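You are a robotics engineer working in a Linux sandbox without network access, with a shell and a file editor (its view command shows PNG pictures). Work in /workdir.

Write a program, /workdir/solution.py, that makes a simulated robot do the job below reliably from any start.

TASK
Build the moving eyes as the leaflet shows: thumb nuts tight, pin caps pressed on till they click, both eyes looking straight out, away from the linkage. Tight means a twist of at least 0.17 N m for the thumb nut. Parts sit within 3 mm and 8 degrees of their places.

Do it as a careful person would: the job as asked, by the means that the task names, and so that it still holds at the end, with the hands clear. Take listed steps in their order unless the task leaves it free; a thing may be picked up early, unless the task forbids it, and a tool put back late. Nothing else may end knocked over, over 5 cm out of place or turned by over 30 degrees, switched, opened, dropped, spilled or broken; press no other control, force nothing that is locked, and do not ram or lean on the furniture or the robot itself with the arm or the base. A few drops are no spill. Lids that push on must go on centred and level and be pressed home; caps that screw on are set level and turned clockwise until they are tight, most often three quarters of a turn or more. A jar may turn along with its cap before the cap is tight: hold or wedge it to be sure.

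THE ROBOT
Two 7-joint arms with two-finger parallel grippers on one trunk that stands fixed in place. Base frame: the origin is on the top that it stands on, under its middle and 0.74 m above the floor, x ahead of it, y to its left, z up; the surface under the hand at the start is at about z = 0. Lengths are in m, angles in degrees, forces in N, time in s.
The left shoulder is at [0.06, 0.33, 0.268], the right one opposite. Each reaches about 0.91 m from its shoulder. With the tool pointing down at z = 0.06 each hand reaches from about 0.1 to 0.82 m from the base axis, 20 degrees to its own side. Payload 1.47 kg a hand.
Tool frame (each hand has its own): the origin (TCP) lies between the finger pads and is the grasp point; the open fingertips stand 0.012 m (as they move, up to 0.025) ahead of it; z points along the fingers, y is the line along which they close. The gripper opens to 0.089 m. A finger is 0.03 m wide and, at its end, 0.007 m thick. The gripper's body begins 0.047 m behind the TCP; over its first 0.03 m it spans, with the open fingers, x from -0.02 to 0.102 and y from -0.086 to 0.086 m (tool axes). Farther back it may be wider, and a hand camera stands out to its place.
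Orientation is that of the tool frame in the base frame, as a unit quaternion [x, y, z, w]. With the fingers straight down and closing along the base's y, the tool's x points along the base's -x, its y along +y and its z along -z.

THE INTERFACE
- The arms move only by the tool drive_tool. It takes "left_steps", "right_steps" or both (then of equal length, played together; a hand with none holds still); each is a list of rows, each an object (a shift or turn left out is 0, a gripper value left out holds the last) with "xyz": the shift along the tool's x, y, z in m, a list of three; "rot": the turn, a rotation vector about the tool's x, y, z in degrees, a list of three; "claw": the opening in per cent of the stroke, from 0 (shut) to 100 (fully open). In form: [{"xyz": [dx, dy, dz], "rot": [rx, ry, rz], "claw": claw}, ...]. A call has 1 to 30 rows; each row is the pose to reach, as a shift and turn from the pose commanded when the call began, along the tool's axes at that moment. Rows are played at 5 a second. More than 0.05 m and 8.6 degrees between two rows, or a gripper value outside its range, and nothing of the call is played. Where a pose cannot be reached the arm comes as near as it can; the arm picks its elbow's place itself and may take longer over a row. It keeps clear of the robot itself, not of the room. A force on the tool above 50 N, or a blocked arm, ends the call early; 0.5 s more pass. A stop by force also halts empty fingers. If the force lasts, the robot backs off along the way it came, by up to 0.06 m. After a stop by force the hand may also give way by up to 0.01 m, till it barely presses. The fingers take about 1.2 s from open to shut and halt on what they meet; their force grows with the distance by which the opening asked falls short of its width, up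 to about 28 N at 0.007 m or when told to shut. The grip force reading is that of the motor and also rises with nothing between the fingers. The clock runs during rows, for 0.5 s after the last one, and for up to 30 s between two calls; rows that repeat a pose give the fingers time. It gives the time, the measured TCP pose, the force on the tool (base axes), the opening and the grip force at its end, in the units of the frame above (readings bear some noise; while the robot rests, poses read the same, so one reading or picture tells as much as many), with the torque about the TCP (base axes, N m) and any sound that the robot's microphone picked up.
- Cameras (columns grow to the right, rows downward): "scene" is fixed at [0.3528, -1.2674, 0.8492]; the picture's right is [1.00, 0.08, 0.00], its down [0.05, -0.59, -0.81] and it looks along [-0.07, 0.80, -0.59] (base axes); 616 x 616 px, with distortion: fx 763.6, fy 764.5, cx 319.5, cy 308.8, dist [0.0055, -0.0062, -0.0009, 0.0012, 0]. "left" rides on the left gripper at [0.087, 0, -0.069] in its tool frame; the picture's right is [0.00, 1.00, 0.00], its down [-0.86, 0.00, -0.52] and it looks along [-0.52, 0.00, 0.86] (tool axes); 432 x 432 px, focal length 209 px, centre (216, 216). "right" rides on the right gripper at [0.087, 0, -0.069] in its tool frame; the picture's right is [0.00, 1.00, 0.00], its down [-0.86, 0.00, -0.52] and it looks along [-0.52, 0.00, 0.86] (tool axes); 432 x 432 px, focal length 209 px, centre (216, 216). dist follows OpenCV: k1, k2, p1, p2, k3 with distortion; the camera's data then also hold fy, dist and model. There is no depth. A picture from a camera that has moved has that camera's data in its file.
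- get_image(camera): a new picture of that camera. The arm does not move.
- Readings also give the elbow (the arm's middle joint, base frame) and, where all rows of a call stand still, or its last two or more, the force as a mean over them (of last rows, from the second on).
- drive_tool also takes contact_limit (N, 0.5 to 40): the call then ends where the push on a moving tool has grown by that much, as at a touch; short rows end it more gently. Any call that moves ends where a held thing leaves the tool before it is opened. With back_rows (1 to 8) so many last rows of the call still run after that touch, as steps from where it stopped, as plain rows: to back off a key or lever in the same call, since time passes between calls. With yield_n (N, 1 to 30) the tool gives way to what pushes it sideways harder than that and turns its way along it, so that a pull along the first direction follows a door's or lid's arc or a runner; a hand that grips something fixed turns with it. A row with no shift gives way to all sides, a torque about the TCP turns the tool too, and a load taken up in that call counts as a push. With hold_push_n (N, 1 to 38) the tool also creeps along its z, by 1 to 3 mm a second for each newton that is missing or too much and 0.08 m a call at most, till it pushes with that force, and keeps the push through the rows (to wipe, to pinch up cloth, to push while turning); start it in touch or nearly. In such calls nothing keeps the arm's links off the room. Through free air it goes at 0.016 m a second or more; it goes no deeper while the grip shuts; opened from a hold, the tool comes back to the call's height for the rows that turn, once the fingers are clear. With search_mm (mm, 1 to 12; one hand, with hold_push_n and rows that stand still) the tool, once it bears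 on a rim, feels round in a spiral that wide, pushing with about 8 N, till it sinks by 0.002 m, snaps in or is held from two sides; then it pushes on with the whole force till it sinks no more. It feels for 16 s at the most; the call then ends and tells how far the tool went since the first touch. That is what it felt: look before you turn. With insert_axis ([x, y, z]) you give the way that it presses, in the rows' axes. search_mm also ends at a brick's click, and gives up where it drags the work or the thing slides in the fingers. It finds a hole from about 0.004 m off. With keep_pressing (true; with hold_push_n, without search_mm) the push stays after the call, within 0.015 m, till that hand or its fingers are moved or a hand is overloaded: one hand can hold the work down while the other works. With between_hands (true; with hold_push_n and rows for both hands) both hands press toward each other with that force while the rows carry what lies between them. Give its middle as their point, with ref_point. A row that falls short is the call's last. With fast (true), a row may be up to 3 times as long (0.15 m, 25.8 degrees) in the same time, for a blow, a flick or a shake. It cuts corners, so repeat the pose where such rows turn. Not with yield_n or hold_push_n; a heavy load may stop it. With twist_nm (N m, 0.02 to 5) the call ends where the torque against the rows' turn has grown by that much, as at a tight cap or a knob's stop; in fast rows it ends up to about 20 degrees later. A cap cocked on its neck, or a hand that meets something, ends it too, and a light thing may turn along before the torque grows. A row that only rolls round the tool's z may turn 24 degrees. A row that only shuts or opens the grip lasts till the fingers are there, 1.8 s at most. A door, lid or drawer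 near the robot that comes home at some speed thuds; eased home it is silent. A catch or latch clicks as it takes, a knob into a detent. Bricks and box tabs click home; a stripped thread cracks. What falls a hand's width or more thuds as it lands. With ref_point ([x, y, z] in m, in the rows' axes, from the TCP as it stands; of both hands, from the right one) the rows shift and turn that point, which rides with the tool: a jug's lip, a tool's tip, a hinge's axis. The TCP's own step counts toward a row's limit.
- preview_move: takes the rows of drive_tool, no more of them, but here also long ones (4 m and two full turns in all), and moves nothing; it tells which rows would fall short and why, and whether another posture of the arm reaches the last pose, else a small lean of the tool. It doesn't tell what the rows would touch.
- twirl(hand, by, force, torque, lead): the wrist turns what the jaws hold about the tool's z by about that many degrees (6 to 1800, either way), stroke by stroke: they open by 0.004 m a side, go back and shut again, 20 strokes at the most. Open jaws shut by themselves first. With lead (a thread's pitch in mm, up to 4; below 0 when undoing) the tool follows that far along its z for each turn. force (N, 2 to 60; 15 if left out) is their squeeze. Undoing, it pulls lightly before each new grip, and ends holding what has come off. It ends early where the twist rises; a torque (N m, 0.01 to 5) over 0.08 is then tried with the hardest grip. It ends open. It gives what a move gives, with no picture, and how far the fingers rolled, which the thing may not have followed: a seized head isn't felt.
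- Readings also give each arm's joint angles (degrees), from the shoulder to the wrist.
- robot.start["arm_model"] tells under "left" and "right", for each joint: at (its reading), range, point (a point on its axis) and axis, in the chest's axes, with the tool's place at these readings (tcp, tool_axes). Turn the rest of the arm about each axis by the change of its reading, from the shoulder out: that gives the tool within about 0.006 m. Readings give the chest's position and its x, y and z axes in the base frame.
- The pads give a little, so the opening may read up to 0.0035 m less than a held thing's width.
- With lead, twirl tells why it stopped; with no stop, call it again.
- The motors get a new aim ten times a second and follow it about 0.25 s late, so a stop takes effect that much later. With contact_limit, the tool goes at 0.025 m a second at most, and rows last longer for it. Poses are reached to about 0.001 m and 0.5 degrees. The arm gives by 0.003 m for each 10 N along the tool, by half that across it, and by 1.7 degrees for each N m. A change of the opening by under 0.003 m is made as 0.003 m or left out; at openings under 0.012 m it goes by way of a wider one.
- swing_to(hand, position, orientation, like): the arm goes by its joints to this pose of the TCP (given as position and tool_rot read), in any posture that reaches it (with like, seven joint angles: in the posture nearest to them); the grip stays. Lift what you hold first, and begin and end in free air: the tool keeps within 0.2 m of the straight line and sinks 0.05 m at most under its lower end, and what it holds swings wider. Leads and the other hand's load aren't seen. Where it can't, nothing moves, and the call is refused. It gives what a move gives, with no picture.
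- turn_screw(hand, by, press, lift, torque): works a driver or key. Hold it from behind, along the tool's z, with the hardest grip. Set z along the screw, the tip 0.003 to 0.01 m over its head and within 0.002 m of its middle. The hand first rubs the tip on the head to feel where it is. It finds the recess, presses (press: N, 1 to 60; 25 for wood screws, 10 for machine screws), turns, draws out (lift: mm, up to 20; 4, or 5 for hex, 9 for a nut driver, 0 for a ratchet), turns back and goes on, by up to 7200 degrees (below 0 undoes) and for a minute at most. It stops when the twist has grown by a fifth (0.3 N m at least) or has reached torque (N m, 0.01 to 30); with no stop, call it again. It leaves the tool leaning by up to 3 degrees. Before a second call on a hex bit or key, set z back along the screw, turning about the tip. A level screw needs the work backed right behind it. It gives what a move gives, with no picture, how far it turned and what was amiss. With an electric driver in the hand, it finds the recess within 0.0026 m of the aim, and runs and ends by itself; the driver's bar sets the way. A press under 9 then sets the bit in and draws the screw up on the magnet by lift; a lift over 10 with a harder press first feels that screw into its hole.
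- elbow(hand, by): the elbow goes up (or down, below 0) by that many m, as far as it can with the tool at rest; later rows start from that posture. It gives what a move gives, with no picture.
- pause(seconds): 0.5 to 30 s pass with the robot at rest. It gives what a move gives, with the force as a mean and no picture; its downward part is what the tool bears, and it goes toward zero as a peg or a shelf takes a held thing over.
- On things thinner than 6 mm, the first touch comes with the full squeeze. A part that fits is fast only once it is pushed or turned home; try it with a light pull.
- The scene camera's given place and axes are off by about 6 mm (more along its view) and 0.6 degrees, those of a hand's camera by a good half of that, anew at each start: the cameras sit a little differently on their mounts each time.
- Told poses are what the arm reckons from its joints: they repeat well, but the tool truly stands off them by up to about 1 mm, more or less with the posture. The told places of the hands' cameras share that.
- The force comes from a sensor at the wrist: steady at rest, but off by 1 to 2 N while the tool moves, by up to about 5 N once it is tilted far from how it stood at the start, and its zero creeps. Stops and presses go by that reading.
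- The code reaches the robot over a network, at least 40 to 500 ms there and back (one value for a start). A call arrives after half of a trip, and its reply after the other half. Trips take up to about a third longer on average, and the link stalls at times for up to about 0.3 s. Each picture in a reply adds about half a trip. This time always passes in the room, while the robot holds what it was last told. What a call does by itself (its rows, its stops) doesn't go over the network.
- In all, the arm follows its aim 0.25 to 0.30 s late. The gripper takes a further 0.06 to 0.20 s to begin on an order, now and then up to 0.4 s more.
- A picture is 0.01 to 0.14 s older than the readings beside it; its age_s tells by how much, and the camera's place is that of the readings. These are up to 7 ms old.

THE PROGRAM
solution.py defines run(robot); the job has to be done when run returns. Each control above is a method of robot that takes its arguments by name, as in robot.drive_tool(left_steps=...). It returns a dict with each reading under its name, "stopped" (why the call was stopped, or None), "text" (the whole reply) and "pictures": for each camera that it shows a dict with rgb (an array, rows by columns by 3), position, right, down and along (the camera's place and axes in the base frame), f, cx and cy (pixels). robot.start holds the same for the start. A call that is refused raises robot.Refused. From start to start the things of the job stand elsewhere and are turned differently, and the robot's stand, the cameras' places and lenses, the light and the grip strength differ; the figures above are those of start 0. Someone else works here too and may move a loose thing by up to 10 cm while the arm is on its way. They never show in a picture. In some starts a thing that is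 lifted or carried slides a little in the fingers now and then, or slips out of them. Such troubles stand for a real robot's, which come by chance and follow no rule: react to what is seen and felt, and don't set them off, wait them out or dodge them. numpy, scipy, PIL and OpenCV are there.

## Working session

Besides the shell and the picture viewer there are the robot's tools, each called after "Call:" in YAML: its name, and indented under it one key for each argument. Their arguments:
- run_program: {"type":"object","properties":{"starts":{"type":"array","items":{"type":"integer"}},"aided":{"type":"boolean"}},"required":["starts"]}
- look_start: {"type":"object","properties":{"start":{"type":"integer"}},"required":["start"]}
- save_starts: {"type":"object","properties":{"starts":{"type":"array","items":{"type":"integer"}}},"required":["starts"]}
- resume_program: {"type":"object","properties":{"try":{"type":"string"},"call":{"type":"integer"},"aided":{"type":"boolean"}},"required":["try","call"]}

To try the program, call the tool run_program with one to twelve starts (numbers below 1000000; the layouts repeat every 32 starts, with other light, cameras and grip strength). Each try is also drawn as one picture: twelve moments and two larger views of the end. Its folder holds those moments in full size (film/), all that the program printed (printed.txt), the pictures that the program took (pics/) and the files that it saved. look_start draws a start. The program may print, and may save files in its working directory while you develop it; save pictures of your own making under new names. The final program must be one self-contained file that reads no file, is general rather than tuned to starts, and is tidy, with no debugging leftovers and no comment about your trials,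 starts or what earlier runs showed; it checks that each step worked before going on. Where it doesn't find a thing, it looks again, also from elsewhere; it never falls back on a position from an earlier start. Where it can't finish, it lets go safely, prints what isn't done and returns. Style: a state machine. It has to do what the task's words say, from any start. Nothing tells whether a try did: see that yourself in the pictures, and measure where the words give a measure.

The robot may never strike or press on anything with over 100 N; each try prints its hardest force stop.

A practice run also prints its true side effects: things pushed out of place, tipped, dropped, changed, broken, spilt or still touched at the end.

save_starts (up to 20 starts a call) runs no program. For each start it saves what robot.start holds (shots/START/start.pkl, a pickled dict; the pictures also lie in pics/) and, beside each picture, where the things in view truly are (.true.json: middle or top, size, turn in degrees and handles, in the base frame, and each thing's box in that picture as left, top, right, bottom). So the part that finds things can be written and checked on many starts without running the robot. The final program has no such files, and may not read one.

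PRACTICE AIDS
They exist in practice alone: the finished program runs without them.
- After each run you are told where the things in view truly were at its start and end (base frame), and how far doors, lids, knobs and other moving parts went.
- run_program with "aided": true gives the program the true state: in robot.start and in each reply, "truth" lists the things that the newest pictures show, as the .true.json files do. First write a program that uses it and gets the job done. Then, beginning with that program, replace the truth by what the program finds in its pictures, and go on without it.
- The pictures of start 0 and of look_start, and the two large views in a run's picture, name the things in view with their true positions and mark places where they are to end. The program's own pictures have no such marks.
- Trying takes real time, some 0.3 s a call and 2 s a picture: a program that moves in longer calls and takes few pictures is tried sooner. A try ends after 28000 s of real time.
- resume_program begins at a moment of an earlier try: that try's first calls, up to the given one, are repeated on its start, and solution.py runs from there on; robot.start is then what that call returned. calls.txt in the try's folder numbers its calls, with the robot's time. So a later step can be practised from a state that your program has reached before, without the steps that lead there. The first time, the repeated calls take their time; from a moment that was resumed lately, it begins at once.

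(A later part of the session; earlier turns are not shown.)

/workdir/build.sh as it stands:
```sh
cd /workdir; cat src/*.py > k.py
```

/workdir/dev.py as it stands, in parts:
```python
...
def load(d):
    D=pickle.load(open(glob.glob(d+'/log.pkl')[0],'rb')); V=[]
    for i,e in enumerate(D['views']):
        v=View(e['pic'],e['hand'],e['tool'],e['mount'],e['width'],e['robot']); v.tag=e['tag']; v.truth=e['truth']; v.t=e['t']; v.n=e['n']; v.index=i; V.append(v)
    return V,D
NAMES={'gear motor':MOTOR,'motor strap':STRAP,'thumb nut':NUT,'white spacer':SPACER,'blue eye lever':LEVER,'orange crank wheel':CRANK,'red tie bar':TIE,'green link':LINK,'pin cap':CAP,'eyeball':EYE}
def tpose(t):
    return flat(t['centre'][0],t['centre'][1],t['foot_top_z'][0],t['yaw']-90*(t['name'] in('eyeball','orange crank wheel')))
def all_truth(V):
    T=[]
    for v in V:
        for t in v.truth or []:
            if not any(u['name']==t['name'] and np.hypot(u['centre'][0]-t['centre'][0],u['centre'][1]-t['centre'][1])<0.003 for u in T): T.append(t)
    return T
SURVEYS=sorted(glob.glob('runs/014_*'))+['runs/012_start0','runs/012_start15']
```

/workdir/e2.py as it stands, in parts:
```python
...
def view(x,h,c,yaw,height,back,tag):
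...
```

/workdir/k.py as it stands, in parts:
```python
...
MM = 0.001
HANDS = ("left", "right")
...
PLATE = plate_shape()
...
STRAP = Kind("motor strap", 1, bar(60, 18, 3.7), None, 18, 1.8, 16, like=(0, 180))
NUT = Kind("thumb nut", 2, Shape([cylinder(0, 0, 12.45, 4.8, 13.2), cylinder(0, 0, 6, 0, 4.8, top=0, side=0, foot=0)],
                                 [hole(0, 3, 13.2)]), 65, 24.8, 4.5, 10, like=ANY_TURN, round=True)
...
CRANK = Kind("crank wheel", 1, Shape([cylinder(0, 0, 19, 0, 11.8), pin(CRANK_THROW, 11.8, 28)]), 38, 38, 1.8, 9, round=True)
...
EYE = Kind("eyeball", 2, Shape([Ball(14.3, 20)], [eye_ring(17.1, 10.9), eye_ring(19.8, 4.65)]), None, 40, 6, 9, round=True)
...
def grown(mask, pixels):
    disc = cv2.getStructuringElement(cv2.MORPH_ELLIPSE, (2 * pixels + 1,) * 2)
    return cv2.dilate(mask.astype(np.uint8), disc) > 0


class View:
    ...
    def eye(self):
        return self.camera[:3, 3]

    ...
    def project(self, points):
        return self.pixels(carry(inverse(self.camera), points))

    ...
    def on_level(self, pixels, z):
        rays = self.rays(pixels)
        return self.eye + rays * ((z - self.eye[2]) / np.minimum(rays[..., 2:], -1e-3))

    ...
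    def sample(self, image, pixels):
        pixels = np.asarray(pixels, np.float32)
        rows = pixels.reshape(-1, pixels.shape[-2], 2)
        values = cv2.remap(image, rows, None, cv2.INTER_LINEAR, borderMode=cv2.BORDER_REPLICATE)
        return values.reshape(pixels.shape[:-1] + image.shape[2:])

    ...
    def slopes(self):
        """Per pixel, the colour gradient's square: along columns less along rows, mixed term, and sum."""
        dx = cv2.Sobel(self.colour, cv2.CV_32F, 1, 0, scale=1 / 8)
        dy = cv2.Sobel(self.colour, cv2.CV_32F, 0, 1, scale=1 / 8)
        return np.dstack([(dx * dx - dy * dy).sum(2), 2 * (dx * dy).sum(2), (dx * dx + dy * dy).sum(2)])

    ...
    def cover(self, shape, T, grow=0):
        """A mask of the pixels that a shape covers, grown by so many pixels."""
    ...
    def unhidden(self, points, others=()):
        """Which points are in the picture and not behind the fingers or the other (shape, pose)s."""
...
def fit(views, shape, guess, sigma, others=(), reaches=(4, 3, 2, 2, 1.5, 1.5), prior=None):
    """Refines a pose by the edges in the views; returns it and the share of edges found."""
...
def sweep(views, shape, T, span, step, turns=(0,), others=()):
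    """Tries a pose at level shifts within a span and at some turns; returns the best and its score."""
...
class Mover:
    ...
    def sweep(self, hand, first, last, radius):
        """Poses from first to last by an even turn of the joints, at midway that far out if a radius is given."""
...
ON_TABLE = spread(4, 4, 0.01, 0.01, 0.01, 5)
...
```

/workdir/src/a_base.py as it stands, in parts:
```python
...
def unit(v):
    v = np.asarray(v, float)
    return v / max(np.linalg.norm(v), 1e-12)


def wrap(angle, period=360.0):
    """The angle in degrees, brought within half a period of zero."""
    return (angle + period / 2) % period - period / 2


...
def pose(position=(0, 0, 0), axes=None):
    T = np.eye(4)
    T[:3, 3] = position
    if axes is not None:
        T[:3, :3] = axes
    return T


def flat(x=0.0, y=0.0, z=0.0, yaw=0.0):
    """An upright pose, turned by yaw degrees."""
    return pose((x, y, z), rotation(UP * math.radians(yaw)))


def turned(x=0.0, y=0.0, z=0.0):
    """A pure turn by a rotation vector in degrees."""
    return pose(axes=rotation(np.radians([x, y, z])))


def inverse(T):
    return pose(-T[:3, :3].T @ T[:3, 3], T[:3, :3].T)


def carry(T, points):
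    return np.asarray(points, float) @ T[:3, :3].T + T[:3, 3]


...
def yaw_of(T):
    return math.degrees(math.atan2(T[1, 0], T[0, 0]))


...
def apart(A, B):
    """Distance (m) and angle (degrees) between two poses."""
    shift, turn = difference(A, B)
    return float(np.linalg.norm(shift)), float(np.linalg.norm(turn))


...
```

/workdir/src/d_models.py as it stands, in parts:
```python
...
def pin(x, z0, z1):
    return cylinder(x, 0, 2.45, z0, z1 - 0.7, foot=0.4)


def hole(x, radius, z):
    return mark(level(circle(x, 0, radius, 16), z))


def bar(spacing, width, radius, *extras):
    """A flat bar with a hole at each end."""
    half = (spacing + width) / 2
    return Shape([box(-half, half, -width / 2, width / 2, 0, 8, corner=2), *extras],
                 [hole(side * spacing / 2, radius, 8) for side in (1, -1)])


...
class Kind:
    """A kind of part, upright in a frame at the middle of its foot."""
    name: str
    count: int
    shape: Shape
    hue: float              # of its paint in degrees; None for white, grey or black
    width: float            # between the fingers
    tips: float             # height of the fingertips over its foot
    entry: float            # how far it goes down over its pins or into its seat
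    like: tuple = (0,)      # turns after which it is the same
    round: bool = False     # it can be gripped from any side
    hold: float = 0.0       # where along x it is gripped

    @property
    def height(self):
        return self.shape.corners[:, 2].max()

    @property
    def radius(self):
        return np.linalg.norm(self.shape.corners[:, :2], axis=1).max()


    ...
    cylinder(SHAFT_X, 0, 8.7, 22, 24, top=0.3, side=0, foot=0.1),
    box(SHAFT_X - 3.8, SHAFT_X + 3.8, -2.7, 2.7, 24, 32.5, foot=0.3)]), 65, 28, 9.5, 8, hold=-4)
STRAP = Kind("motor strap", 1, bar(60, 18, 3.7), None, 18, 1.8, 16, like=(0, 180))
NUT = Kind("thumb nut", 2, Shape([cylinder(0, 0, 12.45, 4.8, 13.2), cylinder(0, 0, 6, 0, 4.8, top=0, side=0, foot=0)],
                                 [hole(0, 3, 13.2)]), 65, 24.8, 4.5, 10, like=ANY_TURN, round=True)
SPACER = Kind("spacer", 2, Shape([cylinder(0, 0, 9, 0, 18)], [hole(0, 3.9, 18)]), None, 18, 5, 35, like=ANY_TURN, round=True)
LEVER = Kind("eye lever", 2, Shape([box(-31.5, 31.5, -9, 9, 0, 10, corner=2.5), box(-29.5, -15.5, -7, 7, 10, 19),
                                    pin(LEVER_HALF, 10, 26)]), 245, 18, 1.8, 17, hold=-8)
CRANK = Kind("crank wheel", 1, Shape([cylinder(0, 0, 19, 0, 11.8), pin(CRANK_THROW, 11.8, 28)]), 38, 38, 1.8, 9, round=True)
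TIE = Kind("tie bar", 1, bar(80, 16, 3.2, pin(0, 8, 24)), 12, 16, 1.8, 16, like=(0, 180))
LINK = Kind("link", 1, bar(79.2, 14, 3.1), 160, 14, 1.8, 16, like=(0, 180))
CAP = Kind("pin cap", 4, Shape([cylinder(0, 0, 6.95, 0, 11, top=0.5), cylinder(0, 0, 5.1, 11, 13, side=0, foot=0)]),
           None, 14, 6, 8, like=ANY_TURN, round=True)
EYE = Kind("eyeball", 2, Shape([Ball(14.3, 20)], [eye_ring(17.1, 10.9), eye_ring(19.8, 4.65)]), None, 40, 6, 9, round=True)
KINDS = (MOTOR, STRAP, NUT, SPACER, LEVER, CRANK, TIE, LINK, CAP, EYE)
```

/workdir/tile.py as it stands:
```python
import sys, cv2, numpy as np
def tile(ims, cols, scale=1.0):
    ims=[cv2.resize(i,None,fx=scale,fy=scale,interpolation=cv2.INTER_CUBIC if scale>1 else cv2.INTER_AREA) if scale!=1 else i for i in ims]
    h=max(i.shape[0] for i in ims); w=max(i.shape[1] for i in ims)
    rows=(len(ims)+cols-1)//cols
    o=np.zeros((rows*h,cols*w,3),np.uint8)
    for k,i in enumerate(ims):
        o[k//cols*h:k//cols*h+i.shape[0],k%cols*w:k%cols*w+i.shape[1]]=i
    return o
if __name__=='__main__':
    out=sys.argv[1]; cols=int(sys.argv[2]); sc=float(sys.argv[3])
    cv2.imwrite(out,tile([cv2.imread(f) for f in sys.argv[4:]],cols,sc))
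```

```bash
cd /workdir && cat > src/j_table.py <<'E'


# ---------------------------------------------------------------- the bare table and what stands on it

def pixel_grid(view):
    rows, columns = np.mgrid[:view.rgb.shape[0], :view.rgb.shape[1]]
    return np.dstack([columns, rows])


def in_front(view, floor):
    """A mask of the pixels that show the table's level, before the leaflets and not far off."""
    ground = view.on_level(pixel_grid(view), 0.0)
    behind = carry(inverse(floor), ground)[..., 1]
    return (behind < -0.02) & (behind > -0.5) & (np.linalg.norm(ground - view.eye, axis=2) < 0.7) & ~view.blocked


def table_tint(views, floor):
    """The commonest tint before the leaflets, as a camera renders it."""
    tints = np.vstack([cv2.GaussianBlur(view.colour, (0, 0), 2)[in_front(view, floor)][:, 1:] for view in views])
    counts, *ticks = np.histogram2d(*tints.T, bins=100, range=[(-0.25, 0.25)] * 2)
    peak = np.unravel_index(ndimage.gaussian_filter(counts, 1).argmax(), counts.shape)
    return np.median(tints[np.linalg.norm(tints - [ticks[0][peak[0]], ticks[1][peak[1]]], axis=1) < 0.015], axis=0)


def bare_table(view, tint, floor, hidden):
    """A mask of the wide, smooth stretches that have the table's tint."""
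    slope = np.sqrt(cv2.GaussianBlur(view.slopes[..., 2], (0, 0), 0.7))
    likely = (np.linalg.norm(cv2.GaussianBlur(view.colour, (0, 0), 1.2)[..., 1:] - tint, axis=2) < 0.03) & ~hidden
    front = in_front(view, floor) & likely
    if not front.any():
        return front
    smooth = likely & (slope < 0.012 + 1.6 * np.median(slope[front]))
    labels, count = ndimage.label(grown(~grown(~smooth, 1), 1))
    areas = np.bincount(labels[front], minlength=count + 1) * (view.eye[2] / view.f) ** 2
    areas[0] = 0
    return (areas > 0.003)[labels]
E
sh build.sh; cat > d4.py <<'E'
from dev import *
import sys
ims=[]
for d in SURVEYS[int(sys.argv[1]):int(sys.argv[2])]:
    V,D=load(d); F=D['extra']['floor']; T=all_truth(V)
    P=tpose([t for t in T if 'plate' in t['name']][0])
    tint={h:table_tint([v for v in V if v.hand==h][:3],F) for h in HANDS}; print(d,tint)
    for v in V:
        if v.tag!='survey': continue
        hid=v.blocked|v.cover(PLATE,P,3); t0=time.time()
        m=bare_table(v,tint[v.hand],F,hid)
        im=(255*(v.rgb[...,::-1]/220.).clip(0,1)**0.7).astype(np.uint8).copy(); im[m]=im[m]*[0.5,1,0.5]; im[hid]=im[hid]*[0.5,0.5,1]; ims.append(im[:360])
print(time.time()-t0)
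cv2.imwrite('tmp/a.png',tile(ims[:24],6,0.75))
E
python3 d4.py 0 4
```

```text
runs/014_start1 {'left': array([-0.019, -0.003], dtype=float32), 'right': array([0.029, 0.047], dtype=float32)}
runs/014_start13 {'left': array([0.016, 0.02 ], dtype=float32), 'right': array([0.034, 0.045], dtype=float32)}
runs/014_start14 {'left': array([0.003, 0.031], dtype=float32), 'right': array([0.   , 0.026], dtype=float32)}
runs/014_start16 {'left': array([-0.004,  0.035], dtype=float32), 'right': array([0.022, 0.056], dtype=float32)}
0.034421682357788086
```

View /workdir/tmp/a.png

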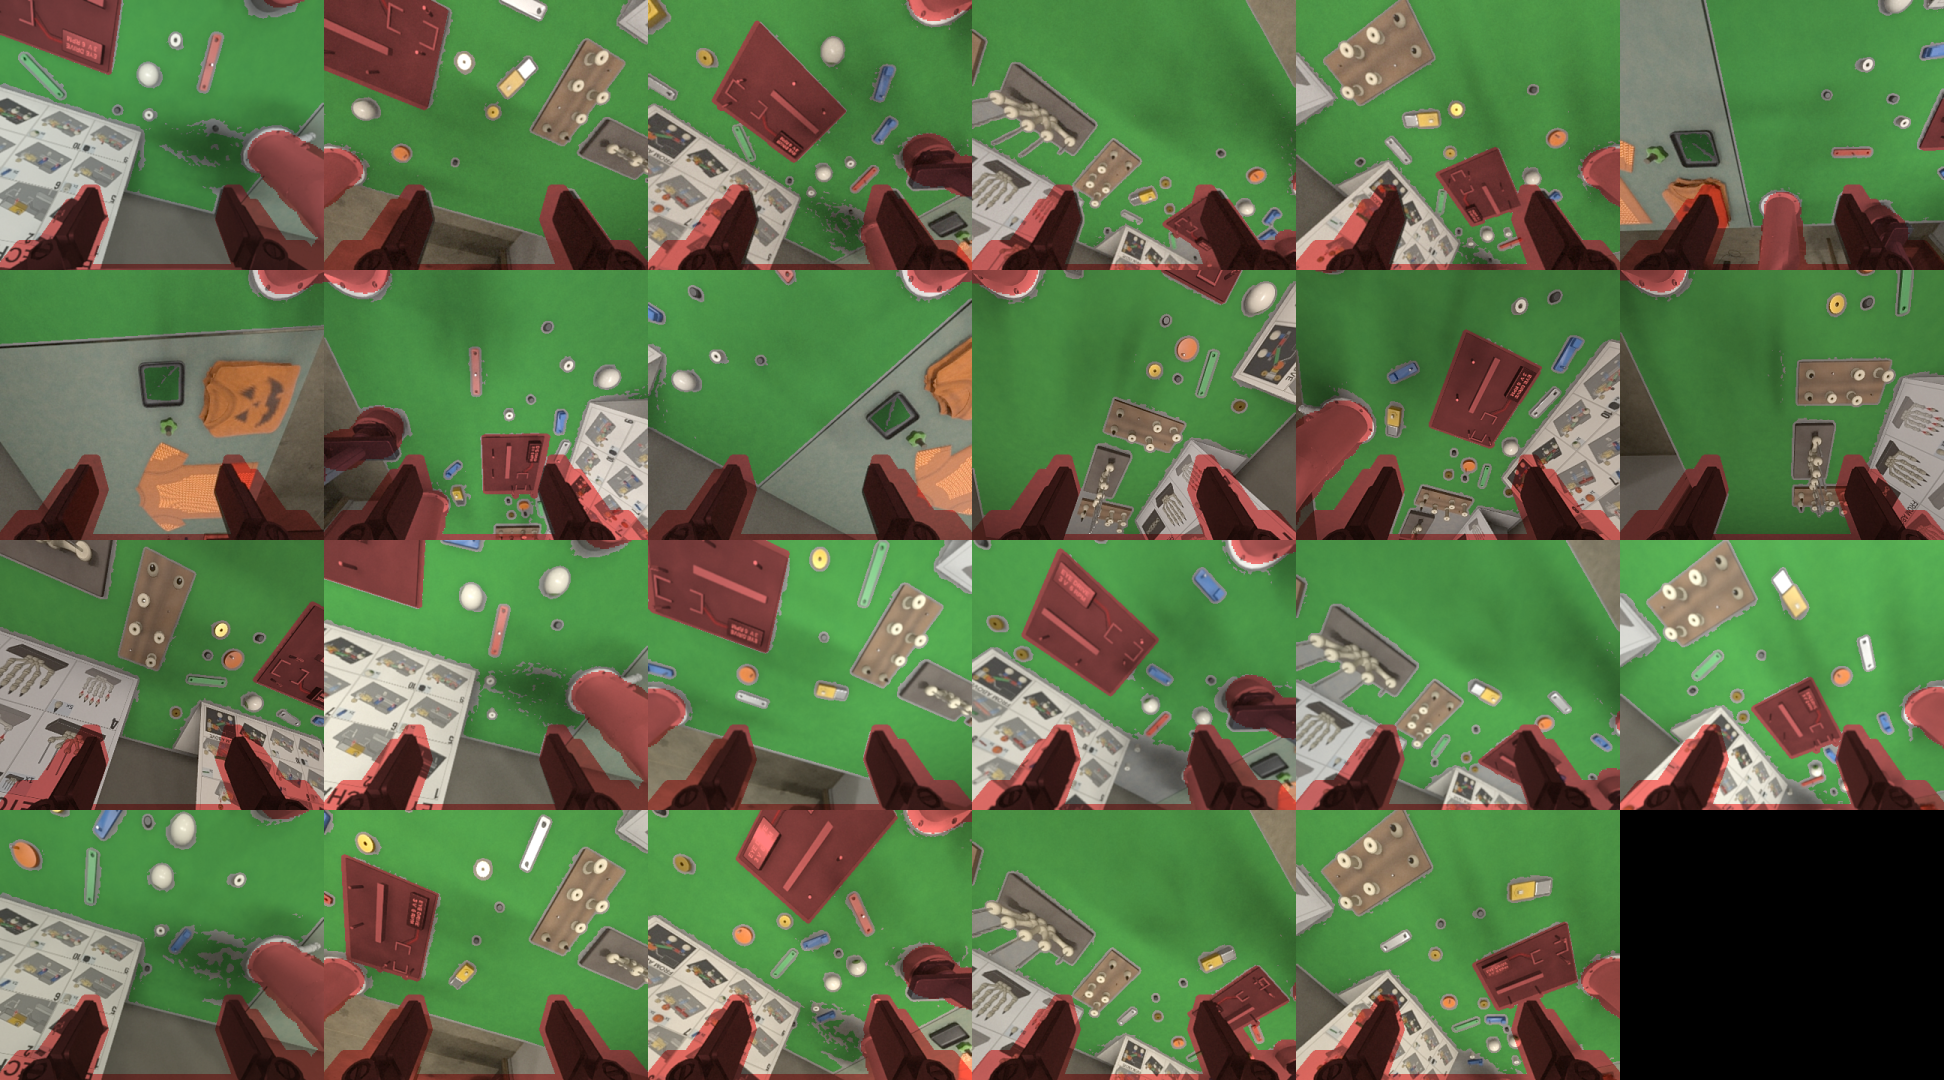

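```bash
cd /workdir && python3 - <<'E'
import re
s=open('src/d_models.py').read()
s=s.replace('''    hue: float              # of its paint in degrees; None for white, grey or black
''','''    paint: tuple            # its two tints, and its least and most lightness, against the table's
''')
s=s.replace("32.5, foot=0.3)]), 65, 28,","32.5, foot=0.3)]), (0.07, 0.26, -0.5, 0.8), 28,")
s=s.replace("bar(60, 18, 3.7), None,","bar(60, 18, 3.7), (0, -0.01, -0.3, 1.5),")
s=s.replace("[hole(0, 3, 13.2)]), 65,","[hole(0, 3, 13.2)]), (0.11, 0.4, -0.9, 1.2),")
s=s.replace("[hole(0, 3.9, 18)]), None,","[hole(0, 3.9, 18)]), (0.01, 0.04, -0.1, 0.9),")
s=s.replace("10, 26)]), 245,","10, 26)]), (-0.14, -0.28, -0.6, 0.4),")
s=s.replace("11.8, 28)]), 38,","11.8, 28)]), (0.32, 0.4, -0.5, 0.5),")
s=s.replace("pin(0, 8, 24)), 12,","pin(0, 8, 24)), (0.38, 0.24, -0.6, 0.4),")
s=s.replace("bar(79.2, 14, 3.1), 160,","bar(79.2, 14, 3.1), (-0.27, 0.08, -0.5, 0.4),")
s=s.replace("           None, 14, 6, 8,","           (0, 0, -1.5, -0.15), 14, 6, 8,")
s=s.replace("4.65)]), None, 40,","4.65)]), (0.01, 0.05, 0.05, 0.9), 40,")
open('src/d_models.py','w').write(s)
s=open('src/j_table.py').read()
s=s[:s.index('def bare_table')]+'''def smooth_table(view, tint, floor, hidden):
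    """A mask of the wide, smooth stretches that have the table's tint."""
    slope = np.sqrt(cv2.GaussianBlur(view.slopes[..., 2], (0, 0), 0.7))
    likely = (np.linalg.norm(cv2.GaussianBlur(view.colour, (0, 0), 1.2)[..., 1:] - tint, axis=2) < 0.04) & ~hidden
    front = in_front(view, floor) & likely
    if not front.any():
        return front
    smooth = likely & (slope < 0.012 + 1.6 * np.median(slope[front]))
    labels, count = ndimage.label(grown(~grown(~smooth, 1), 1))
    areas = np.bincount(labels[front], minlength=count + 1) * (view.eye[2] / view.f) ** 2
    areas[0] = 0
    return (areas > 0.003)[labels]


class Scene:
    """A view split into the bare table and the patches that stand out from it."""

    def __init__(self, view, tint, floor, hidden):
        self.view, self.hidden = view, hidden
        smooth = smooth_table(view, tint, floor, hidden)
        weighted = np.dstack([view.colour, np.ones(smooth.shape)]).astype(np.float32) * smooth[..., None]
        spread_out = sum(weight * cv2.GaussianBlur(weighted, (0, 0), size) for size, weight in ((4, 1), (20, 0.01)))
        self.contrast = view.colour - spread_out[..., :3] / np.maximum(spread_out[..., 3:], 1e-9)
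        alike = np.linalg.norm(self.contrast * [1, 1.6, 1.6], axis=2) < 0.13
        self.table = ndimage.binary_propagation(smooth, mask=smooth | (alike & grown(smooth, 5) & ~hidden))

    def patches(self, explained):
        """Yields a mask for each patch of a part's size that lies mostly amid the table."""
        rest = ndimage.binary_fill_holes(~self.table & ~self.hidden & ~explained)
        labels, _ = ndimage.label(grown(~grown(~rest, 1), 1))
        for label, window in enumerate(ndimage.find_objects(labels), 1):
            rows, columns = np.nonzero(labels[window] == label)
            points = self.view.on_level(np.c_[columns + window[1].start, rows + window[0].start], 0.008)
            if len(points) > 20 and 0.009 < np.ptp(points, axis=0).max() < 0.135:
                mask = labels == label
                if self.table[grown(mask, 4) & ~grown(mask, 2)].mean() > 0.45:
                    yield mask, points


# ---------------------------------------------------------------- telling the parts

@dataclasses.dataclass(eq=False)
class Part:
    """A part that was seen; its merit tells how well its model matched (0 to 1)."""
    kind: Kind
    pose: np.ndarray
    merit: float


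def paint_misfit(kind, contrast):
    """How far a colour, given against the table's, lies from a kind's paint; a glint bleaches it."""
    paint, (darkest, lightest) = np.array(kind.paint[:2]), kind.paint[2:]
    share = np.clip(contrast[1:] @ paint / (paint @ paint), 0.0 if contrast[0] > 0.3 else 0.35, 1.5)
    return max(np.linalg.norm(contrast[1:] - share * paint), 0.5 * (darkest - contrast[0]), 0.5 * (contrast[0] - lightest))


def recognise(scene, mask, points):
    """The part that best explains a patch, or None."""
    view, best = scene.view, None
    rows, columns = np.nonzero(mask)
    _, sides, heading = cv2.minAreaRect((points[:, :2] / MM).astype(np.float32))
    heading += 90 * (sides[1] > sides[0])
    for kind in KINDS:
        length = np.ptp(kind.shape.corners[:, 0]) / MM
        if paint_misfit(kind, scene.contrast[mask].mean(0)) > 0.075 or not 0.6 * length < max(sides) < 1.2 * length + 28:
            continue
        middle = view.on_level([columns.mean(), rows.mean()], 0.4 * kind.height)
        turns = {1: (-10, -5, 0, 5, 10, 170, 175, 180, 185, 190), 2: (-6, 0, 6)}.get(len(kind.like), (0,))
        if kind.round and len(kind.like) == 1:
            turns = range(0, 360, 15)
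        T, _ = sweep([view], kind.shape, flat(*middle[:2], 0, heading), 7.5 * MM, 1.5 * MM, turns)
        T, support = fit([view], kind.shape, T, ON_TABLE)
        cover = view.cover(kind.shape, T)
        overlap = (cover & mask).sum() / ((cover & ~scene.hidden) | mask).sum()
        shown = (cover & ~scene.hidden).sum() / max(cover.sum(), 1)
        if best is None or support * overlap * shown > best.merit:
            best = Part(kind, T, support * overlap * shown)
    return best
'''
open('src/j_table.py','w').write(s)
E
sh build.sh; cat > d5.py <<'E'
from dev import *
import sys,collections
ims=[]; good=collections.defaultdict(list); bad=[]
for d in SURVEYS[int(sys.argv[1]):int(sys.argv[2])]:
    V,D=load(d); F=D['extra']['floor']; T=all_truth(V); found={}
    P=tpose([t for t in T if 'plate' in t['name']][0]); t0=time.time(); extra=[]
    tint={h:table_tint([v for v in V if v.hand==h][:3],F) for h in HANDS}
    for v in V:
        if v.tag!='survey' and v.index%3!=2: continue
        hid=v.blocked|v.cover(PLATE,P,5)
        S=Scene(v,tint[v.hand],F,hid)
        im=(255*(v.rgb[...,::-1]/220.).clip(0,1)**0.7).astype(np.uint8).copy(); im[S.table]=im[S.table]*[0.7,1,0.7]
        for m,pts in S.patches(np.zeros_like(hid)):
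            if np.linalg.norm(pts.mean(0)-v.eye)>0.6: continue
            p=recognise(S,m,pts); c=np.argwhere(m).mean(0)[::-1].astype(int)
            cv2.putText(im,'?' if p is None else f'{p.kind.name[-5:]}{p.merit*100:.0f}',tuple(c+[8,0]),0,0.45,(0,0,255),1)
            if p is None: continue
            near=[i for i,t in enumerate(T) if NAMES.get(t['name']) is p.kind and apart(tpose(t),p.pose)[0]<0.016]
            if near:
                e=wrap(yaw_of(p.pose)-yaw_of(tpose(T[near[0]])),360/len(p.kind.like)) if len(p.kind.like)<3 else 0
                good[p.kind.name].append((p.merit,abs(e)))
                if p.merit>found.get(near[0],(0,))[0]: found[near[0]]=(p.merit,e)
            elif p.kind is CAP and p.merit>0.4: extra.append(p)
            elif p.merit>0.25: bad.append((d[-7:],v.index,p.kind.name,round(p.merit,2),p.pose[:2,3]))
        ims.append(im[:360])
    U=[]
    for p in extra:
        if all(apart(p.pose,u.pose)[0]>0.02 for u in U): U.append(p)
    print(d,'missed',[(t['name'],found.get(i),t['centre'][:2]) for i,t in enumerate(T) if t['name'] in NAMES and (found.get(i,(0,))[0]<0.45 or abs(found[i][1])>12)],'caps',len(U)+sum(t['name']=='pin cap' for t in T),round(time.time()-t0,1))
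for k,a in good.items(): print(k,len(a),np.percentile(np.array(a),[0,10,50,90,100],axis=0).T.round(2).tolist())
for b in bad: print(b)
cv2.imwrite('tmp/a.png',tile(ims[:12],4,1))
E
python3 d5.py 0 12
```

```text
runs/014_start1 missed [('eyeball', (np.float64(0.593767320895075), 139.88440267101862), [0.258, 0.037]), ('pin cap', (np.float64(0.42561074549012873), 0), [0.167, 0.209])] caps 4 3.5
runs/014_start13 missed [('eyeball', (np.float64(0.6987935594757279), 101.41140805215991), [0.484, -0.239]), ('eyeball', (np.float64(0.5858747924797457), 20.880383608773542), [0.541, 0.118])] caps 4 3.6
runs/014_start14 missed [('eyeball', (np.float64(0.6846862779740679), -107.72286025424816), [0.244, 0.01])] caps 4 2.8
runs/014_start16 missed [('eyeball', (np.float64(0.664697572352936), -54.11434876164259), [0.169, -0.009]), ('eyeball', (np.float64(0.783371795515488), 177.95161048453758), [0.231, 0.037])] caps 4 2.7
runs/014_start23 missed [('eyeball', (np.float64(0.6711929555575765), 50.80285750949628), [0.148, -0.08])] caps 4 3.3
runs/014_start26 missed [('eyeball', (np.float64(0.5678705950655581), -151.53577447622246), [0.513, 0.103]), ('eyeball', (np.float64(0.5075961767063726), 19.432587438789085), [0.434, -0.171])] caps 5 3.2
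runs/014_start4 missed [('eyeball', (np.float64(0.7124565160514974), -114.51695648957389), [0.489, 0.475])] caps 4 4.1
runs/014_start5 missed [('eyeball', (np.float64(0.6791847348191721), 74.89232891302817), [0.353, 0.035])] caps 4 3.0
runs/014_start6 missed [('eyeball', (np.float64(0.6655156950603357), -75.62058991497872), [0.317, -0.03])] caps 4 2.7
runs/014_start9 missed [('eyeball', (np.float64(0.8070558983062395), 22.03025757334308), [0.264, 0.021]), ('eyeball', (np.float64(0.7801561888810857), -132.89220207928832), [0.286, 0.107])] caps 4 2.7
runs/012_start0 missed [('eyeball', (np.float64(0.7166533041103482), -156.0829126428813), [0.244, 0.042]), ('orange crank wheel', (np.float64(0.7763194642371062), 16.317326973050683), [0.557, -0.298])] caps 4 3.0
runs/012_start15 missed [('eyeball', (np.float64(0.8422529209148034), -147.84993066533318), [0.425, 0.327])] caps 4 3.0
eyeball 64 [[0.3, 0.43, 0.62, 0.76, 0.84], [0.4, 1.35, 44.55, 146.48, 177.95]]
spacer 73 [[0.09, 0.47, 0.65, 0.74, 0.79], [0.0, 0.0, 0.0, 0.0, 0.0]]
pin cap 98 [[0.19, 0.5, 0.66, 0.74, 0.8], [0.0, 0.0, 0.0, 0.0, 0.0]]
link 54 [[0.5, 0.61, 0.73, 0.81, 0.86], [0.0, 0.03, 0.18, 0.48, 2.75]]
thumb nut 108 [[0.45, 0.58, 0.69, 0.77, 0.82], [0.0, 0.0, 0.0, 0.0, 0.0]]
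motor strap 54 [[0.3, 0.49, 0.74, 0.86, 0.88], [0.01, 0.07, 0.46, 0.97, 2.47]]
eye lever 69 [[0.25, 0.51, 0.69, 0.77, 0.82], [0.0, 0.06, 0.44, 4.31, 179.82]]
crank wheel 52 [[0.29, 0.57, 0.69, 0.77, 0.82], [0.18, 0.59, 8.19, 148.43, 177.96]]
gear motor 45 [[0.39, 0.57, 0.63, 0.69, 0.76], [0.05, 0.17, 0.86, 1.52, 3.24]]
tie bar 24 [[0.51, 0.61, 0.73, 0.76, 0.81], [0.0, 0.09, 0.46, 0.96, 1.68]]
('_start1', 6, 'crank wheel', np.float64(0.71), array([0.261, 0.037]))
('_start1', 7, 'eyeball', np.float64(0.3), array([ 0.798, -0.299]))
('_start1', 8, 'thumb nut', np.float64(0.25), array([ 0.533, -0.308]))
('_start1', 8, 'crank wheel', np.float64(0.5), array([0.253, 0.047]))
('start13', 2, 'thumb nut', np.float64(0.37), array([ 0.169, -0.255]))
('start13', 6, 'spacer', np.float64(0.36), array([0.533, 0.057]))
('start13', 6, 'eye lever', np.float64(0.4), array([0.464, 0.022]))
('start13', 9, 'pin cap', np.float64(0.27), array([0.256, 0.172]))
('start13', 12, 'pin cap', np.float64(0.34), array([ 0.412, -0.363]))
('start13', 13, 'spacer', np.float64(0.28), array([ 0.488, -0.133]))
('start14', 2, 'pin cap', np.float64(0.34), array([ 0.24 , -0.091]))
('start16', 2, 'pin cap', np.float64(0.25), array([ 0.597, -0.272]))
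('start16', 7, 'pin cap', np.float64(0.4), array([ 0.196, -0.176]))
('start23', 5, 'pin cap', np.float64(0.31), array([ 0.455, -0.485]))
('start23', 7, 'motor strap', np.float64(0.33), array([ 0.792, -0.3  ]))
('start23', 7, 'pin cap', np.float64(0.31), array([ 0.46, -0.47]))
('start23', 10, 'crank wheel', np.float64(0.42), array([ 0.451, -0.042]))
('start26', 2, 'crank wheel', np.float64(0.57), array([0.518, 0.107]))
('start26', 6, 'spacer', np.float64(0.28), array([0.491, 0.016]))
('start26', 9, 'pin cap', np.float64(0.32), array([ 0.183, -0.426]))
('start26', 11, 'thumb nut', np.float64(0.28), array([-0.031, -0.333]))
('_start4', 8, 'spacer', np.float64(0.37), array([0.494, 0.467]))
('_start5', 2, 'crank wheel', np.float64(0.73), array([0.311, 0.091]))
('_start5', 2, 'motor strap', np.float64(0.27), array([ 0.352, -0.322]))
('_start5', 2, 'crank wheel', np.float64(0.7), array([0.356, 0.037]))
('_start5', 8, 'crank wheel', np.float64(0.46), array([0.311, 0.095]))
('_start6', 2, 'crank wheel', np.float64(0.67), array([ 0.324, -0.032]))
('_start6', 6, 'crank wheel', np.float64(0.66), array([0.181, 0.039]))
('_start6', 7, 'motor strap', np.float64(0.28), array([ 0.79 , -0.304]))
('_start9', 5, 'pin cap', np.float64(0.27), array([ 0.568, -0.23 ]))
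('_start9', 8, 'crank wheel', np.float64(0.47), array([0.26 , 0.031]))
('_start9', 9, 'pin cap', np.float64(0.34), array([ 0.767, -0.278]))
('_start0', 8, 'thumb nut', np.float64(0.44), array([ 0.453, -0.318]))
('_start0', 10, 'pin cap', np.float64(0.38), array([ 0.158, -0.193]))
('start15', 6, 'pin cap', np.float64(0.3), array([ 0.417, -0.017]))
('start15', 6, 'eyeball', np.float64(0.33), array([0.208, 0.63 ]))
('start15', 12, 'gear motor', np.float64(0.28), array([ 0.295, -0.374]))/workdir/k.py:1174: RuntimeWarning: invalid value encountered in scalar divide
  share = np.clip(contrast[1:] @ paint / (paint @ paint), 0.0 if contrast[0] > 0.3 else 0.35, 1.5)
```

View /workdir/tmp/a.png

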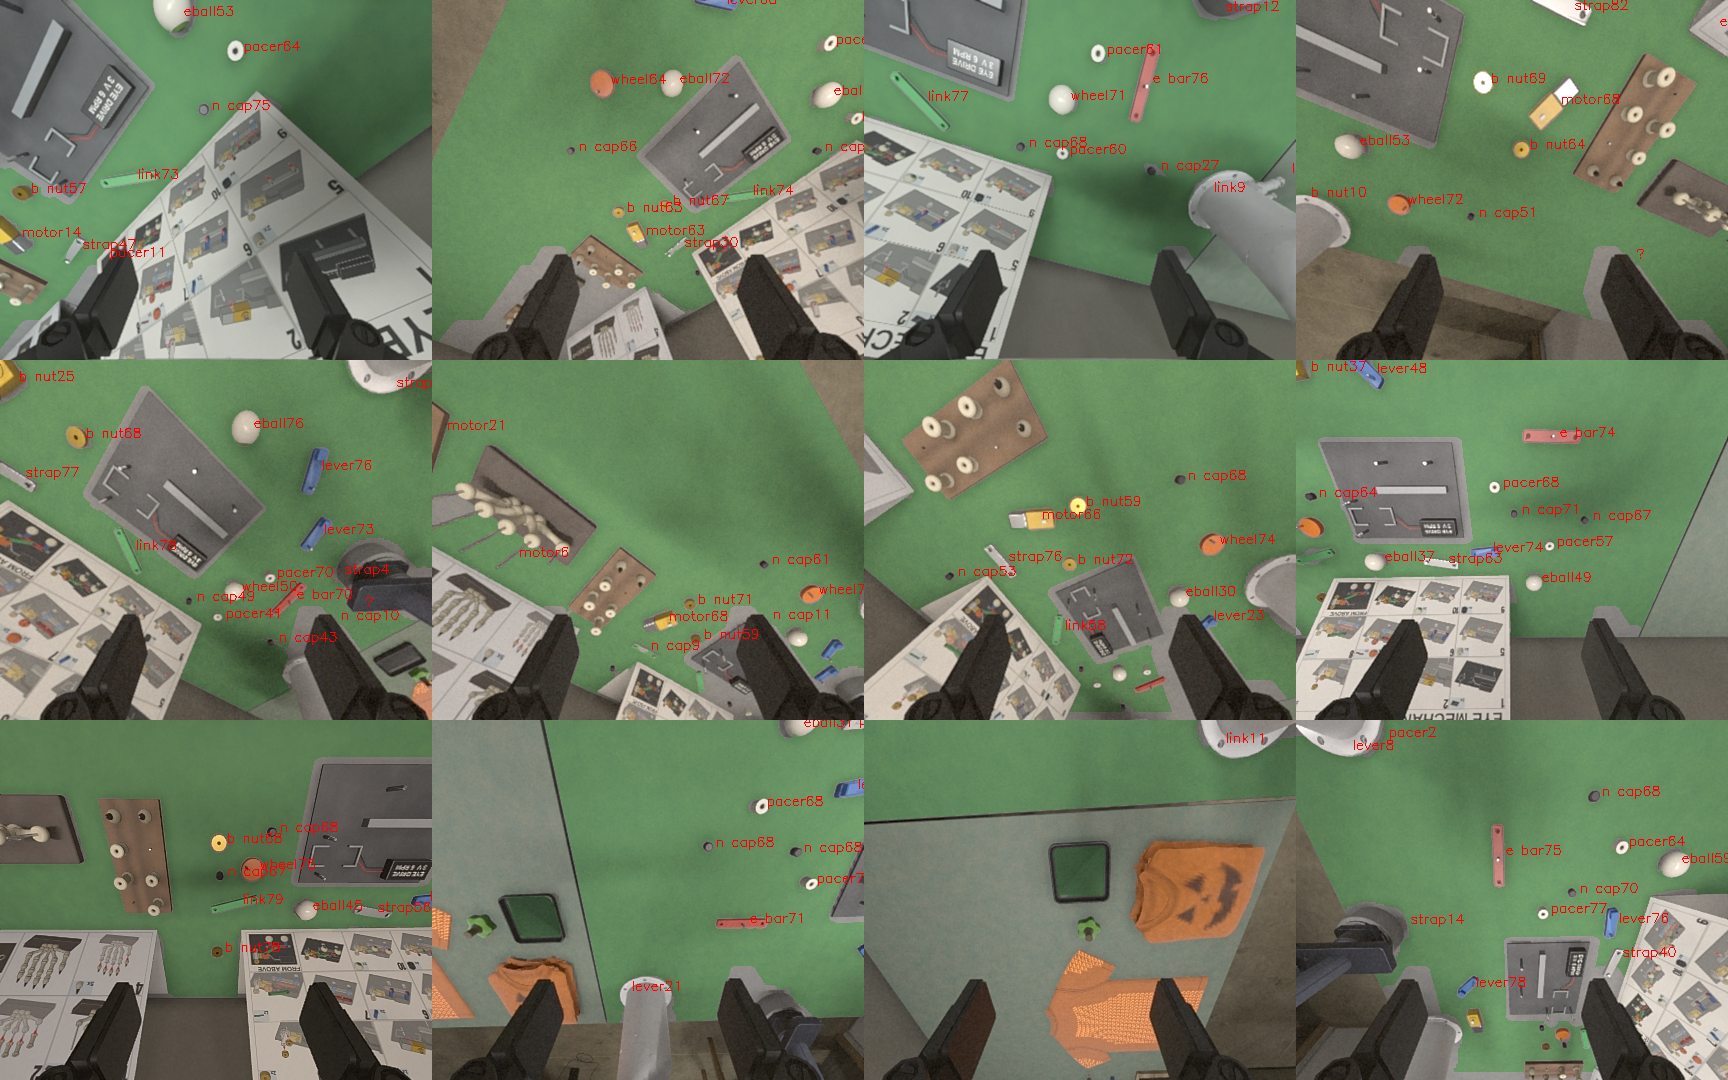

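```bash
cd /workdir && python3 - <<'E'
s=open('src/j_table.py').read()
s=s[:s.index('def paint_misfit')]+'''def paint_misfit(kind, contrast):
    """How far a colour, given against the table's, lies from a kind's paint; a glint bleaches metal."""
    paint, (darkest, lightest) = np.array(kind.paint[:2]), kind.paint[2:]
    glint = contrast[0] > 0.3 and kind in (NUT, STRAP)
    share = np.clip(contrast[1:] @ paint / (paint @ paint + 1e-9), 0.0 if glint else 0.4, 1.5)
    return max(np.linalg.norm(contrast[1:] - share * paint), 0.5 * (darkest - contrast[0]), 0.5 * (contrast[0] - lightest))


def toward_iris(view, T, others=()):
    """An eyeball's pose, turned about its own axis to where the picture shows the green iris."""
    ball = EYE.shape.solids[0]
    around, up = np.meshgrid(np.radians(np.arange(0, 360, 3)), np.radians(np.arange(-30, 80, 3)))
    normals = np.dstack([np.cos(up) * np.cos(around), np.cos(up) * np.sin(around), np.sin(up)]).reshape(-1, 3)
    points = carry(T, ball.centre + ball.radius * normals)
    sight = view.eye - points
    facing = (normals @ T[:3, :3].T * sight).sum(1) / np.linalg.norm(sight, axis=1)
    weights = np.cos(up).ravel() * facing * (facing > 0.2) * view.unhidden(points, others)
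    if not weights.any():
        return T
    colour = view.sample(view.colour, view.project(points))
    colour = colour - np.median(colour[weights > 0], axis=0)
    iris = np.clip(np.maximum(-colour[:, 1] / 0.08, -colour[:, 0] - 0.3), 0, 1) - 0.4
    turns = np.arange(0, 360, 2)
    gazes = np.c_[np.cos(np.radians(turns)), np.sin(np.radians(turns)), np.zeros(len(turns))]
    scores = (gazes @ normals.T > 0.85) @ (weights * iris) - 0.01 * gazes @ unit(carry(inverse(T), view.eye))
    return T @ turned(z=turns[scores.argmax()])


def recognise(scene, mask, points):
    """The part that best explains a patch, or None."""
    view, best = scene.view, None
    rows, columns = np.nonzero(mask)
    _, sides, heading = cv2.minAreaRect((points[:, :2] / MM).astype(np.float32))
    heading += 90 * (sides[1] > sides[0])
    for kind in KINDS:
        length = np.ptp(kind.shape.corners[:, 0]) / MM
        if paint_misfit(kind, scene.contrast[mask].mean(0)) > 0.075 or not 0.6 * length < max(sides) < 1.2 * length + 28:
            continue
        middle = view.on_level([columns.mean(), rows.mean()], 0.4 * kind.height)
        turns = (0,) if kind.round else (-9, -4, 0, 4, 9, 171, 176, 180, 184, 189)[:10 // len(kind.like)]
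        T, _ = sweep([view], kind.shape, flat(*middle[:2], 0, heading), 7.5 * MM, 1.5 * MM, turns)
        T, support = fit([view], kind.shape, T, ON_TABLE)
        if kind is CRANK:
            T, support = fit([view], kind.shape, sweep([view], kind.shape, T, MM, 0.5 * MM, range(0, 360, 8))[0], ON_TABLE)
        elif kind is EYE:
            T, support = fit([view], kind.shape, toward_iris(view, T), ON_TABLE)
        cover = view.cover(kind.shape, T)
        overlap = (cover & mask).sum() / ((cover & ~scene.hidden) | mask).sum()
        merit = support * overlap * (cover & ~scene.hidden).sum() / max(cover.sum(), 1)
        if best is None or merit > best.merit:
            best = Part(kind, flat(*T[:2, 3], 0, yaw_of(T)), merit, np.linalg.norm(view.eye - T[:3, 3]))
    return best
'''
s=s.replace('''    """A part that was seen; its merit tells how well its model matched (0 to 1)."""
    kind: Kind
    pose: np.ndarray
    merit: float
''','''    """A part as it was seen."""
    kind: Kind
    pose: np.ndarray
    merit: float = 1.0      # how well its model matched, from 0 to 1
    range: float = 0.0      # how far it was from the camera

    @property
    def trust(self):
        return self.merit - 0.6 * self.range
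''')
open('src/j_table.py','w').write(s)
E
sh build.sh; python3 d5.py 0 12 | cut -c1-220 | sed 's/np.float64//g' | grep -v "(0\.[23]"
```

```text
runs/014_start1 missed [('pin cap', ((0.42561074549012873), 0), [0.167, 0.209])] caps 4 2.0
runs/014_start13 missed [('eyeball', ((0.5838190807198166), -35.866446130891575), [0.541, 0.118])] caps 4 2.4
runs/014_start14 missed [] caps 4 1.8
runs/014_start16 missed [] caps 4 1.9
runs/014_start23 missed [('eyeball', ((0.6647627822269783), 77.80343604261196), [0.148, -0.08]), ('eyeball', ((0.6519759711393536), -78.43883011888639), [0.445, -0.057])] caps 4 2.2
runs/014_start26 missed [('eyeball', ((0.5817940155767305), -69.76260584069735), [0.513, 0.103]), ('eyeball', ((0.5026986364061296), 49.4692316371538), [0.434, -0.171]), ('orange crank wheel', (np.flo
runs/014_start4 missed [] caps 4 2.9
runs/014_start5 missed [] caps 4 2.0
runs/014_start6 missed [] caps 4 1.9
runs/014_start9 missed [] caps 4 1.9
runs/012_start0 missed [('orange crank wheel', ((0.7646530573040967), 13.245390416151423), [0.557, -0.298])] caps 4 2.3
runs/012_start15 missed [('eyeball', ((0.6064480161764111), -84.63120471989512), [0.212, 0.613])] caps 4 2.1
eyeball 74 [[0.27, 0.36, 0.62, 0.74, 0.83], [0.01, 0.25, 3.58, 78.25, 94.89]]
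spacer 73 [[0.09, 0.47, 0.65, 0.74, 0.79], [0.0, 0.0, 0.0, 0.0, 0.0]]
pin cap 98 [[0.19, 0.5, 0.66, 0.74, 0.8], [0.0, 0.0, 0.0, 0.0, 0.0]]
link 54 [[0.52, 0.61, 0.73, 0.81, 0.86], [0.0, 0.03, 0.18, 0.53, 2.2]]
thumb nut 109 [[0.17, 0.57, 0.69, 0.77, 0.82], [0.0, 0.0, 0.0, 0.0, 0.0]]
motor strap 54 [[0.3, 0.49, 0.74, 0.86, 0.88], [0.01, 0.08, 0.46, 0.94, 2.33]]
eye lever 69 [[0.22, 0.51, 0.69, 0.77, 0.82], [0.0, 0.08, 0.49, 3.6, 179.83]]
crank wheel 53 [[0.03, 0.58, 0.69, 0.77, 0.82], [0.15, 0.97, 9.88, 148.48, 174.94]]
gear motor 45 [[0.36, 0.57, 0.63, 0.69, 0.76], [0.05, 0.17, 0.72, 1.6, 1.89]]
tie bar 24 [[0.51, 0.61, 0.73, 0.76, 0.81], [0.0, 0.09, 0.46, 0.96, 1.68]]
('start13', 6, 'eye lever', (0.4), array([0.464, 0.022]))
('_start0', 8, 'thumb nut', (0.44), array([ 0.453, -0.318]))
```

```bash
cd /workdir && python3 - <<'E'
from dev import *
D=pickle.load(open('runs/015_start18/log.pkl','rb'))
n=0
for i,(k,name,a,o) in enumerate(D['calls']):
    if name=='twirl':
        p=[c[3] for c in D['calls'][:i] if 'left_position' in c[3]][-1]; h=a['hand']
        print(a,p[h+'_joint angles'],o[h+'_joint angles'],p[h+'_position'],o[h+'_position'],o['t']-p['t'])
        if n in (0,3): print([l for l in o['text'].split('\n') if not l.startswith(('left_','right_','chest'))], [x for x in o if not x.startswith(('left_','right_'))])
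        n+=1
    if 'search_mm' in a and n<2: print([l for l in o['text'].split('\n') if not l.startswith(('left_','right_','chest'))])
print(D['start']['arm_model']['left']['range'])
E
ls -la --time-style=full-iso runs/015_start18 runs/014_start9 | head -30; ls runs/015_start18/pics | wc -l
```

```text
['t: 27.3', "left joints allow a turn about the tool's z of: [210.0, -190.0]", 'the left tool went since the first touch: [-0.0008, 0.0012, -0.0072]', 'stopped in row 5 (left hand): it sank and bears again, or is held from two sides; the commanded pose is now the measured one']
['t: 71.3', "right joints allow a turn about the tool's z of: [190.0, -200.0]", 'the right tool went since the first touch: [-0.0011, -0.0009, -0.0006]']
['t: 96.8', "right joints allow a turn about the tool's z of: [170.0, -170.0]", 'the right tool went since the first touch: [-0.0003, -0.0012, -0.0003]', 'stopped in row 5 (right hand): it sank and bears again, or is held from two sides; the commanded pose is now the measured one']
{'hand': 'right', 'by': 720, 'lead': 1.0, 'torque': 0.25} [-1.7, -1.3, 21.8, 147.7, 1.5, 33.2, 3.4] [6.1, -0.6, 13.6, 147.6, 2.1, 33.0, 2.5] [0.4145, -0.2005, 0.0731] [0.4147, -0.201, 0.0701] 50.60000000000001
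['t: 147.4', 'fingers rolled: 720.0', 'strokes: 6'] ['stopped', 'text', 't', 'chest position', 'chest axes', 'fingers rolled', 'strokes', 'truth']
{'hand': 'right', 'by': 720, 'lead': 1.0, 'torque': 0.25} [6.1, -0.6, 13.6, 147.6, 2.1, 33.0, 2.5] [8.4, 0.3, 11.0, 147.3, 3.3, 32.7, 1.2] [0.4147, -0.201, 0.0701] [0.4151, -0.2012, 0.066] 51.5
{'hand': 'right', 'by': 720, 'lead': 1.0, 'torque': 0.25} [8.4, 0.3, 11.0, 147.3, 3.3, 32.7, 1.2] [8.8, 0.8, 10.0, 147.3, 5.7, 32.4, -1.3] [0.4151, -0.2012, 0.066] [0.415, -0.2013, 0.0631] 52.099999999999994
{'hand': 'right', 'by': 720, 'lead': 1.0, 'torque': 0.25} [8.8, 0.8, 10.0, 147.3, 5.7, 32.4, -1.3] [9.3, 0.1, 9.9, 148.0, 4.6, 31.5, 51.6] [0.415, -0.2013, 0.0631] [0.415, -0.2012, 0.0646] 66.19999999999999
['t: 317.2', 'fingers rolled: 621.0', 'strokes: 8', 'stopped: the twist at the wrist rose to the torque asked for'] ['stopped', 'text', 't', 'chest position', 'chest axes', 'fingers rolled', 'strokes', 'truth']
{'hand': 'right', 'by': 720, 'lead': 1.0, 'torque': 0.25} [16.8, 22.9, 8.9, 124.7, -6.3, 32.9, 16.4] [16.8, 22.9, 8.9, 124.7, -6.3, 32.9, 16.4] [0.4986, -0.1185, 0.0248] [0.4986, -0.1184, 0.0248] 2.5
[[-175.0, 175.0], [-116.0, 118.0], [-175.0, 175.0], [-3.0, 181.0], [-175.0, 175.0], [-95.0, 178.0], [-175.0, 175.0]]
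runs/014_start9:
total 7144
drwxr-xr-x  4 agent agent    4096 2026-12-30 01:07:09.192102426 +0000 .
drwxr-xr-x 33 agent agent    4096 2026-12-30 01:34:00.232161309 +0000 ..
-rw-r--r--  1 agent agent     588 1970-01-01 00:00:00.000000000 +0000 calls.txt
drwxr-xr-x  2 agent agent    4096 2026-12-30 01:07:09.184102426 +0000 film
-rw-r--r--  1 agent agent  936997 1970-01-01 00:00:00.000000000 +0000 film.png
-rw-r--r--  1 agent agent 6304459 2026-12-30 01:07:03.708102226 +0000 log.pkl
drwxr-xr-x  2 agent agent    4096 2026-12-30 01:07:00.116102095 +0000 pics
-rw-r--r--  1 agent agent     108 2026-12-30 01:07:03.704102226 +0000 printed.txt
-rw-r--r--  1 agent agent   42471 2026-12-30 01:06:30.067056079 +0000 solution.py

runs/015_start18:
total 28472
drwxr-xr-x  4 agent agent     4096 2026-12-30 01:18:04.932126393 +0000 .
drwxr-xr-x 33 agent agent     4096 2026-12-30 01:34:00.232161309 +0000 ..
-rw-r--r--  1 agent agent     2823 1970-01-01 00:00:00.000000000 +0000 calls.txt
drwxr-xr-x  2 agent agent     4096 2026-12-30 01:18:04.916126392 +0000 film
-rw-r--r--  1 agent agent  1032421 1970-01-01 00:00:00.000000000 +0000 film.png
-rw-r--r--  1 agent agent 28034975 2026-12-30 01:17:34.500125281 +0000 log.pkl
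drwxr-xr-x  2 agent agent     4096 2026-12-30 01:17:33.215605493 +0000 pics
-rw-r--r--  1 agent agent     9134 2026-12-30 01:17:34.484125280 +0000 printed.txt
-rw-r--r--  1 agent agent    45811 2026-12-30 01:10:00.831438617 +0000 solution.py
104
```

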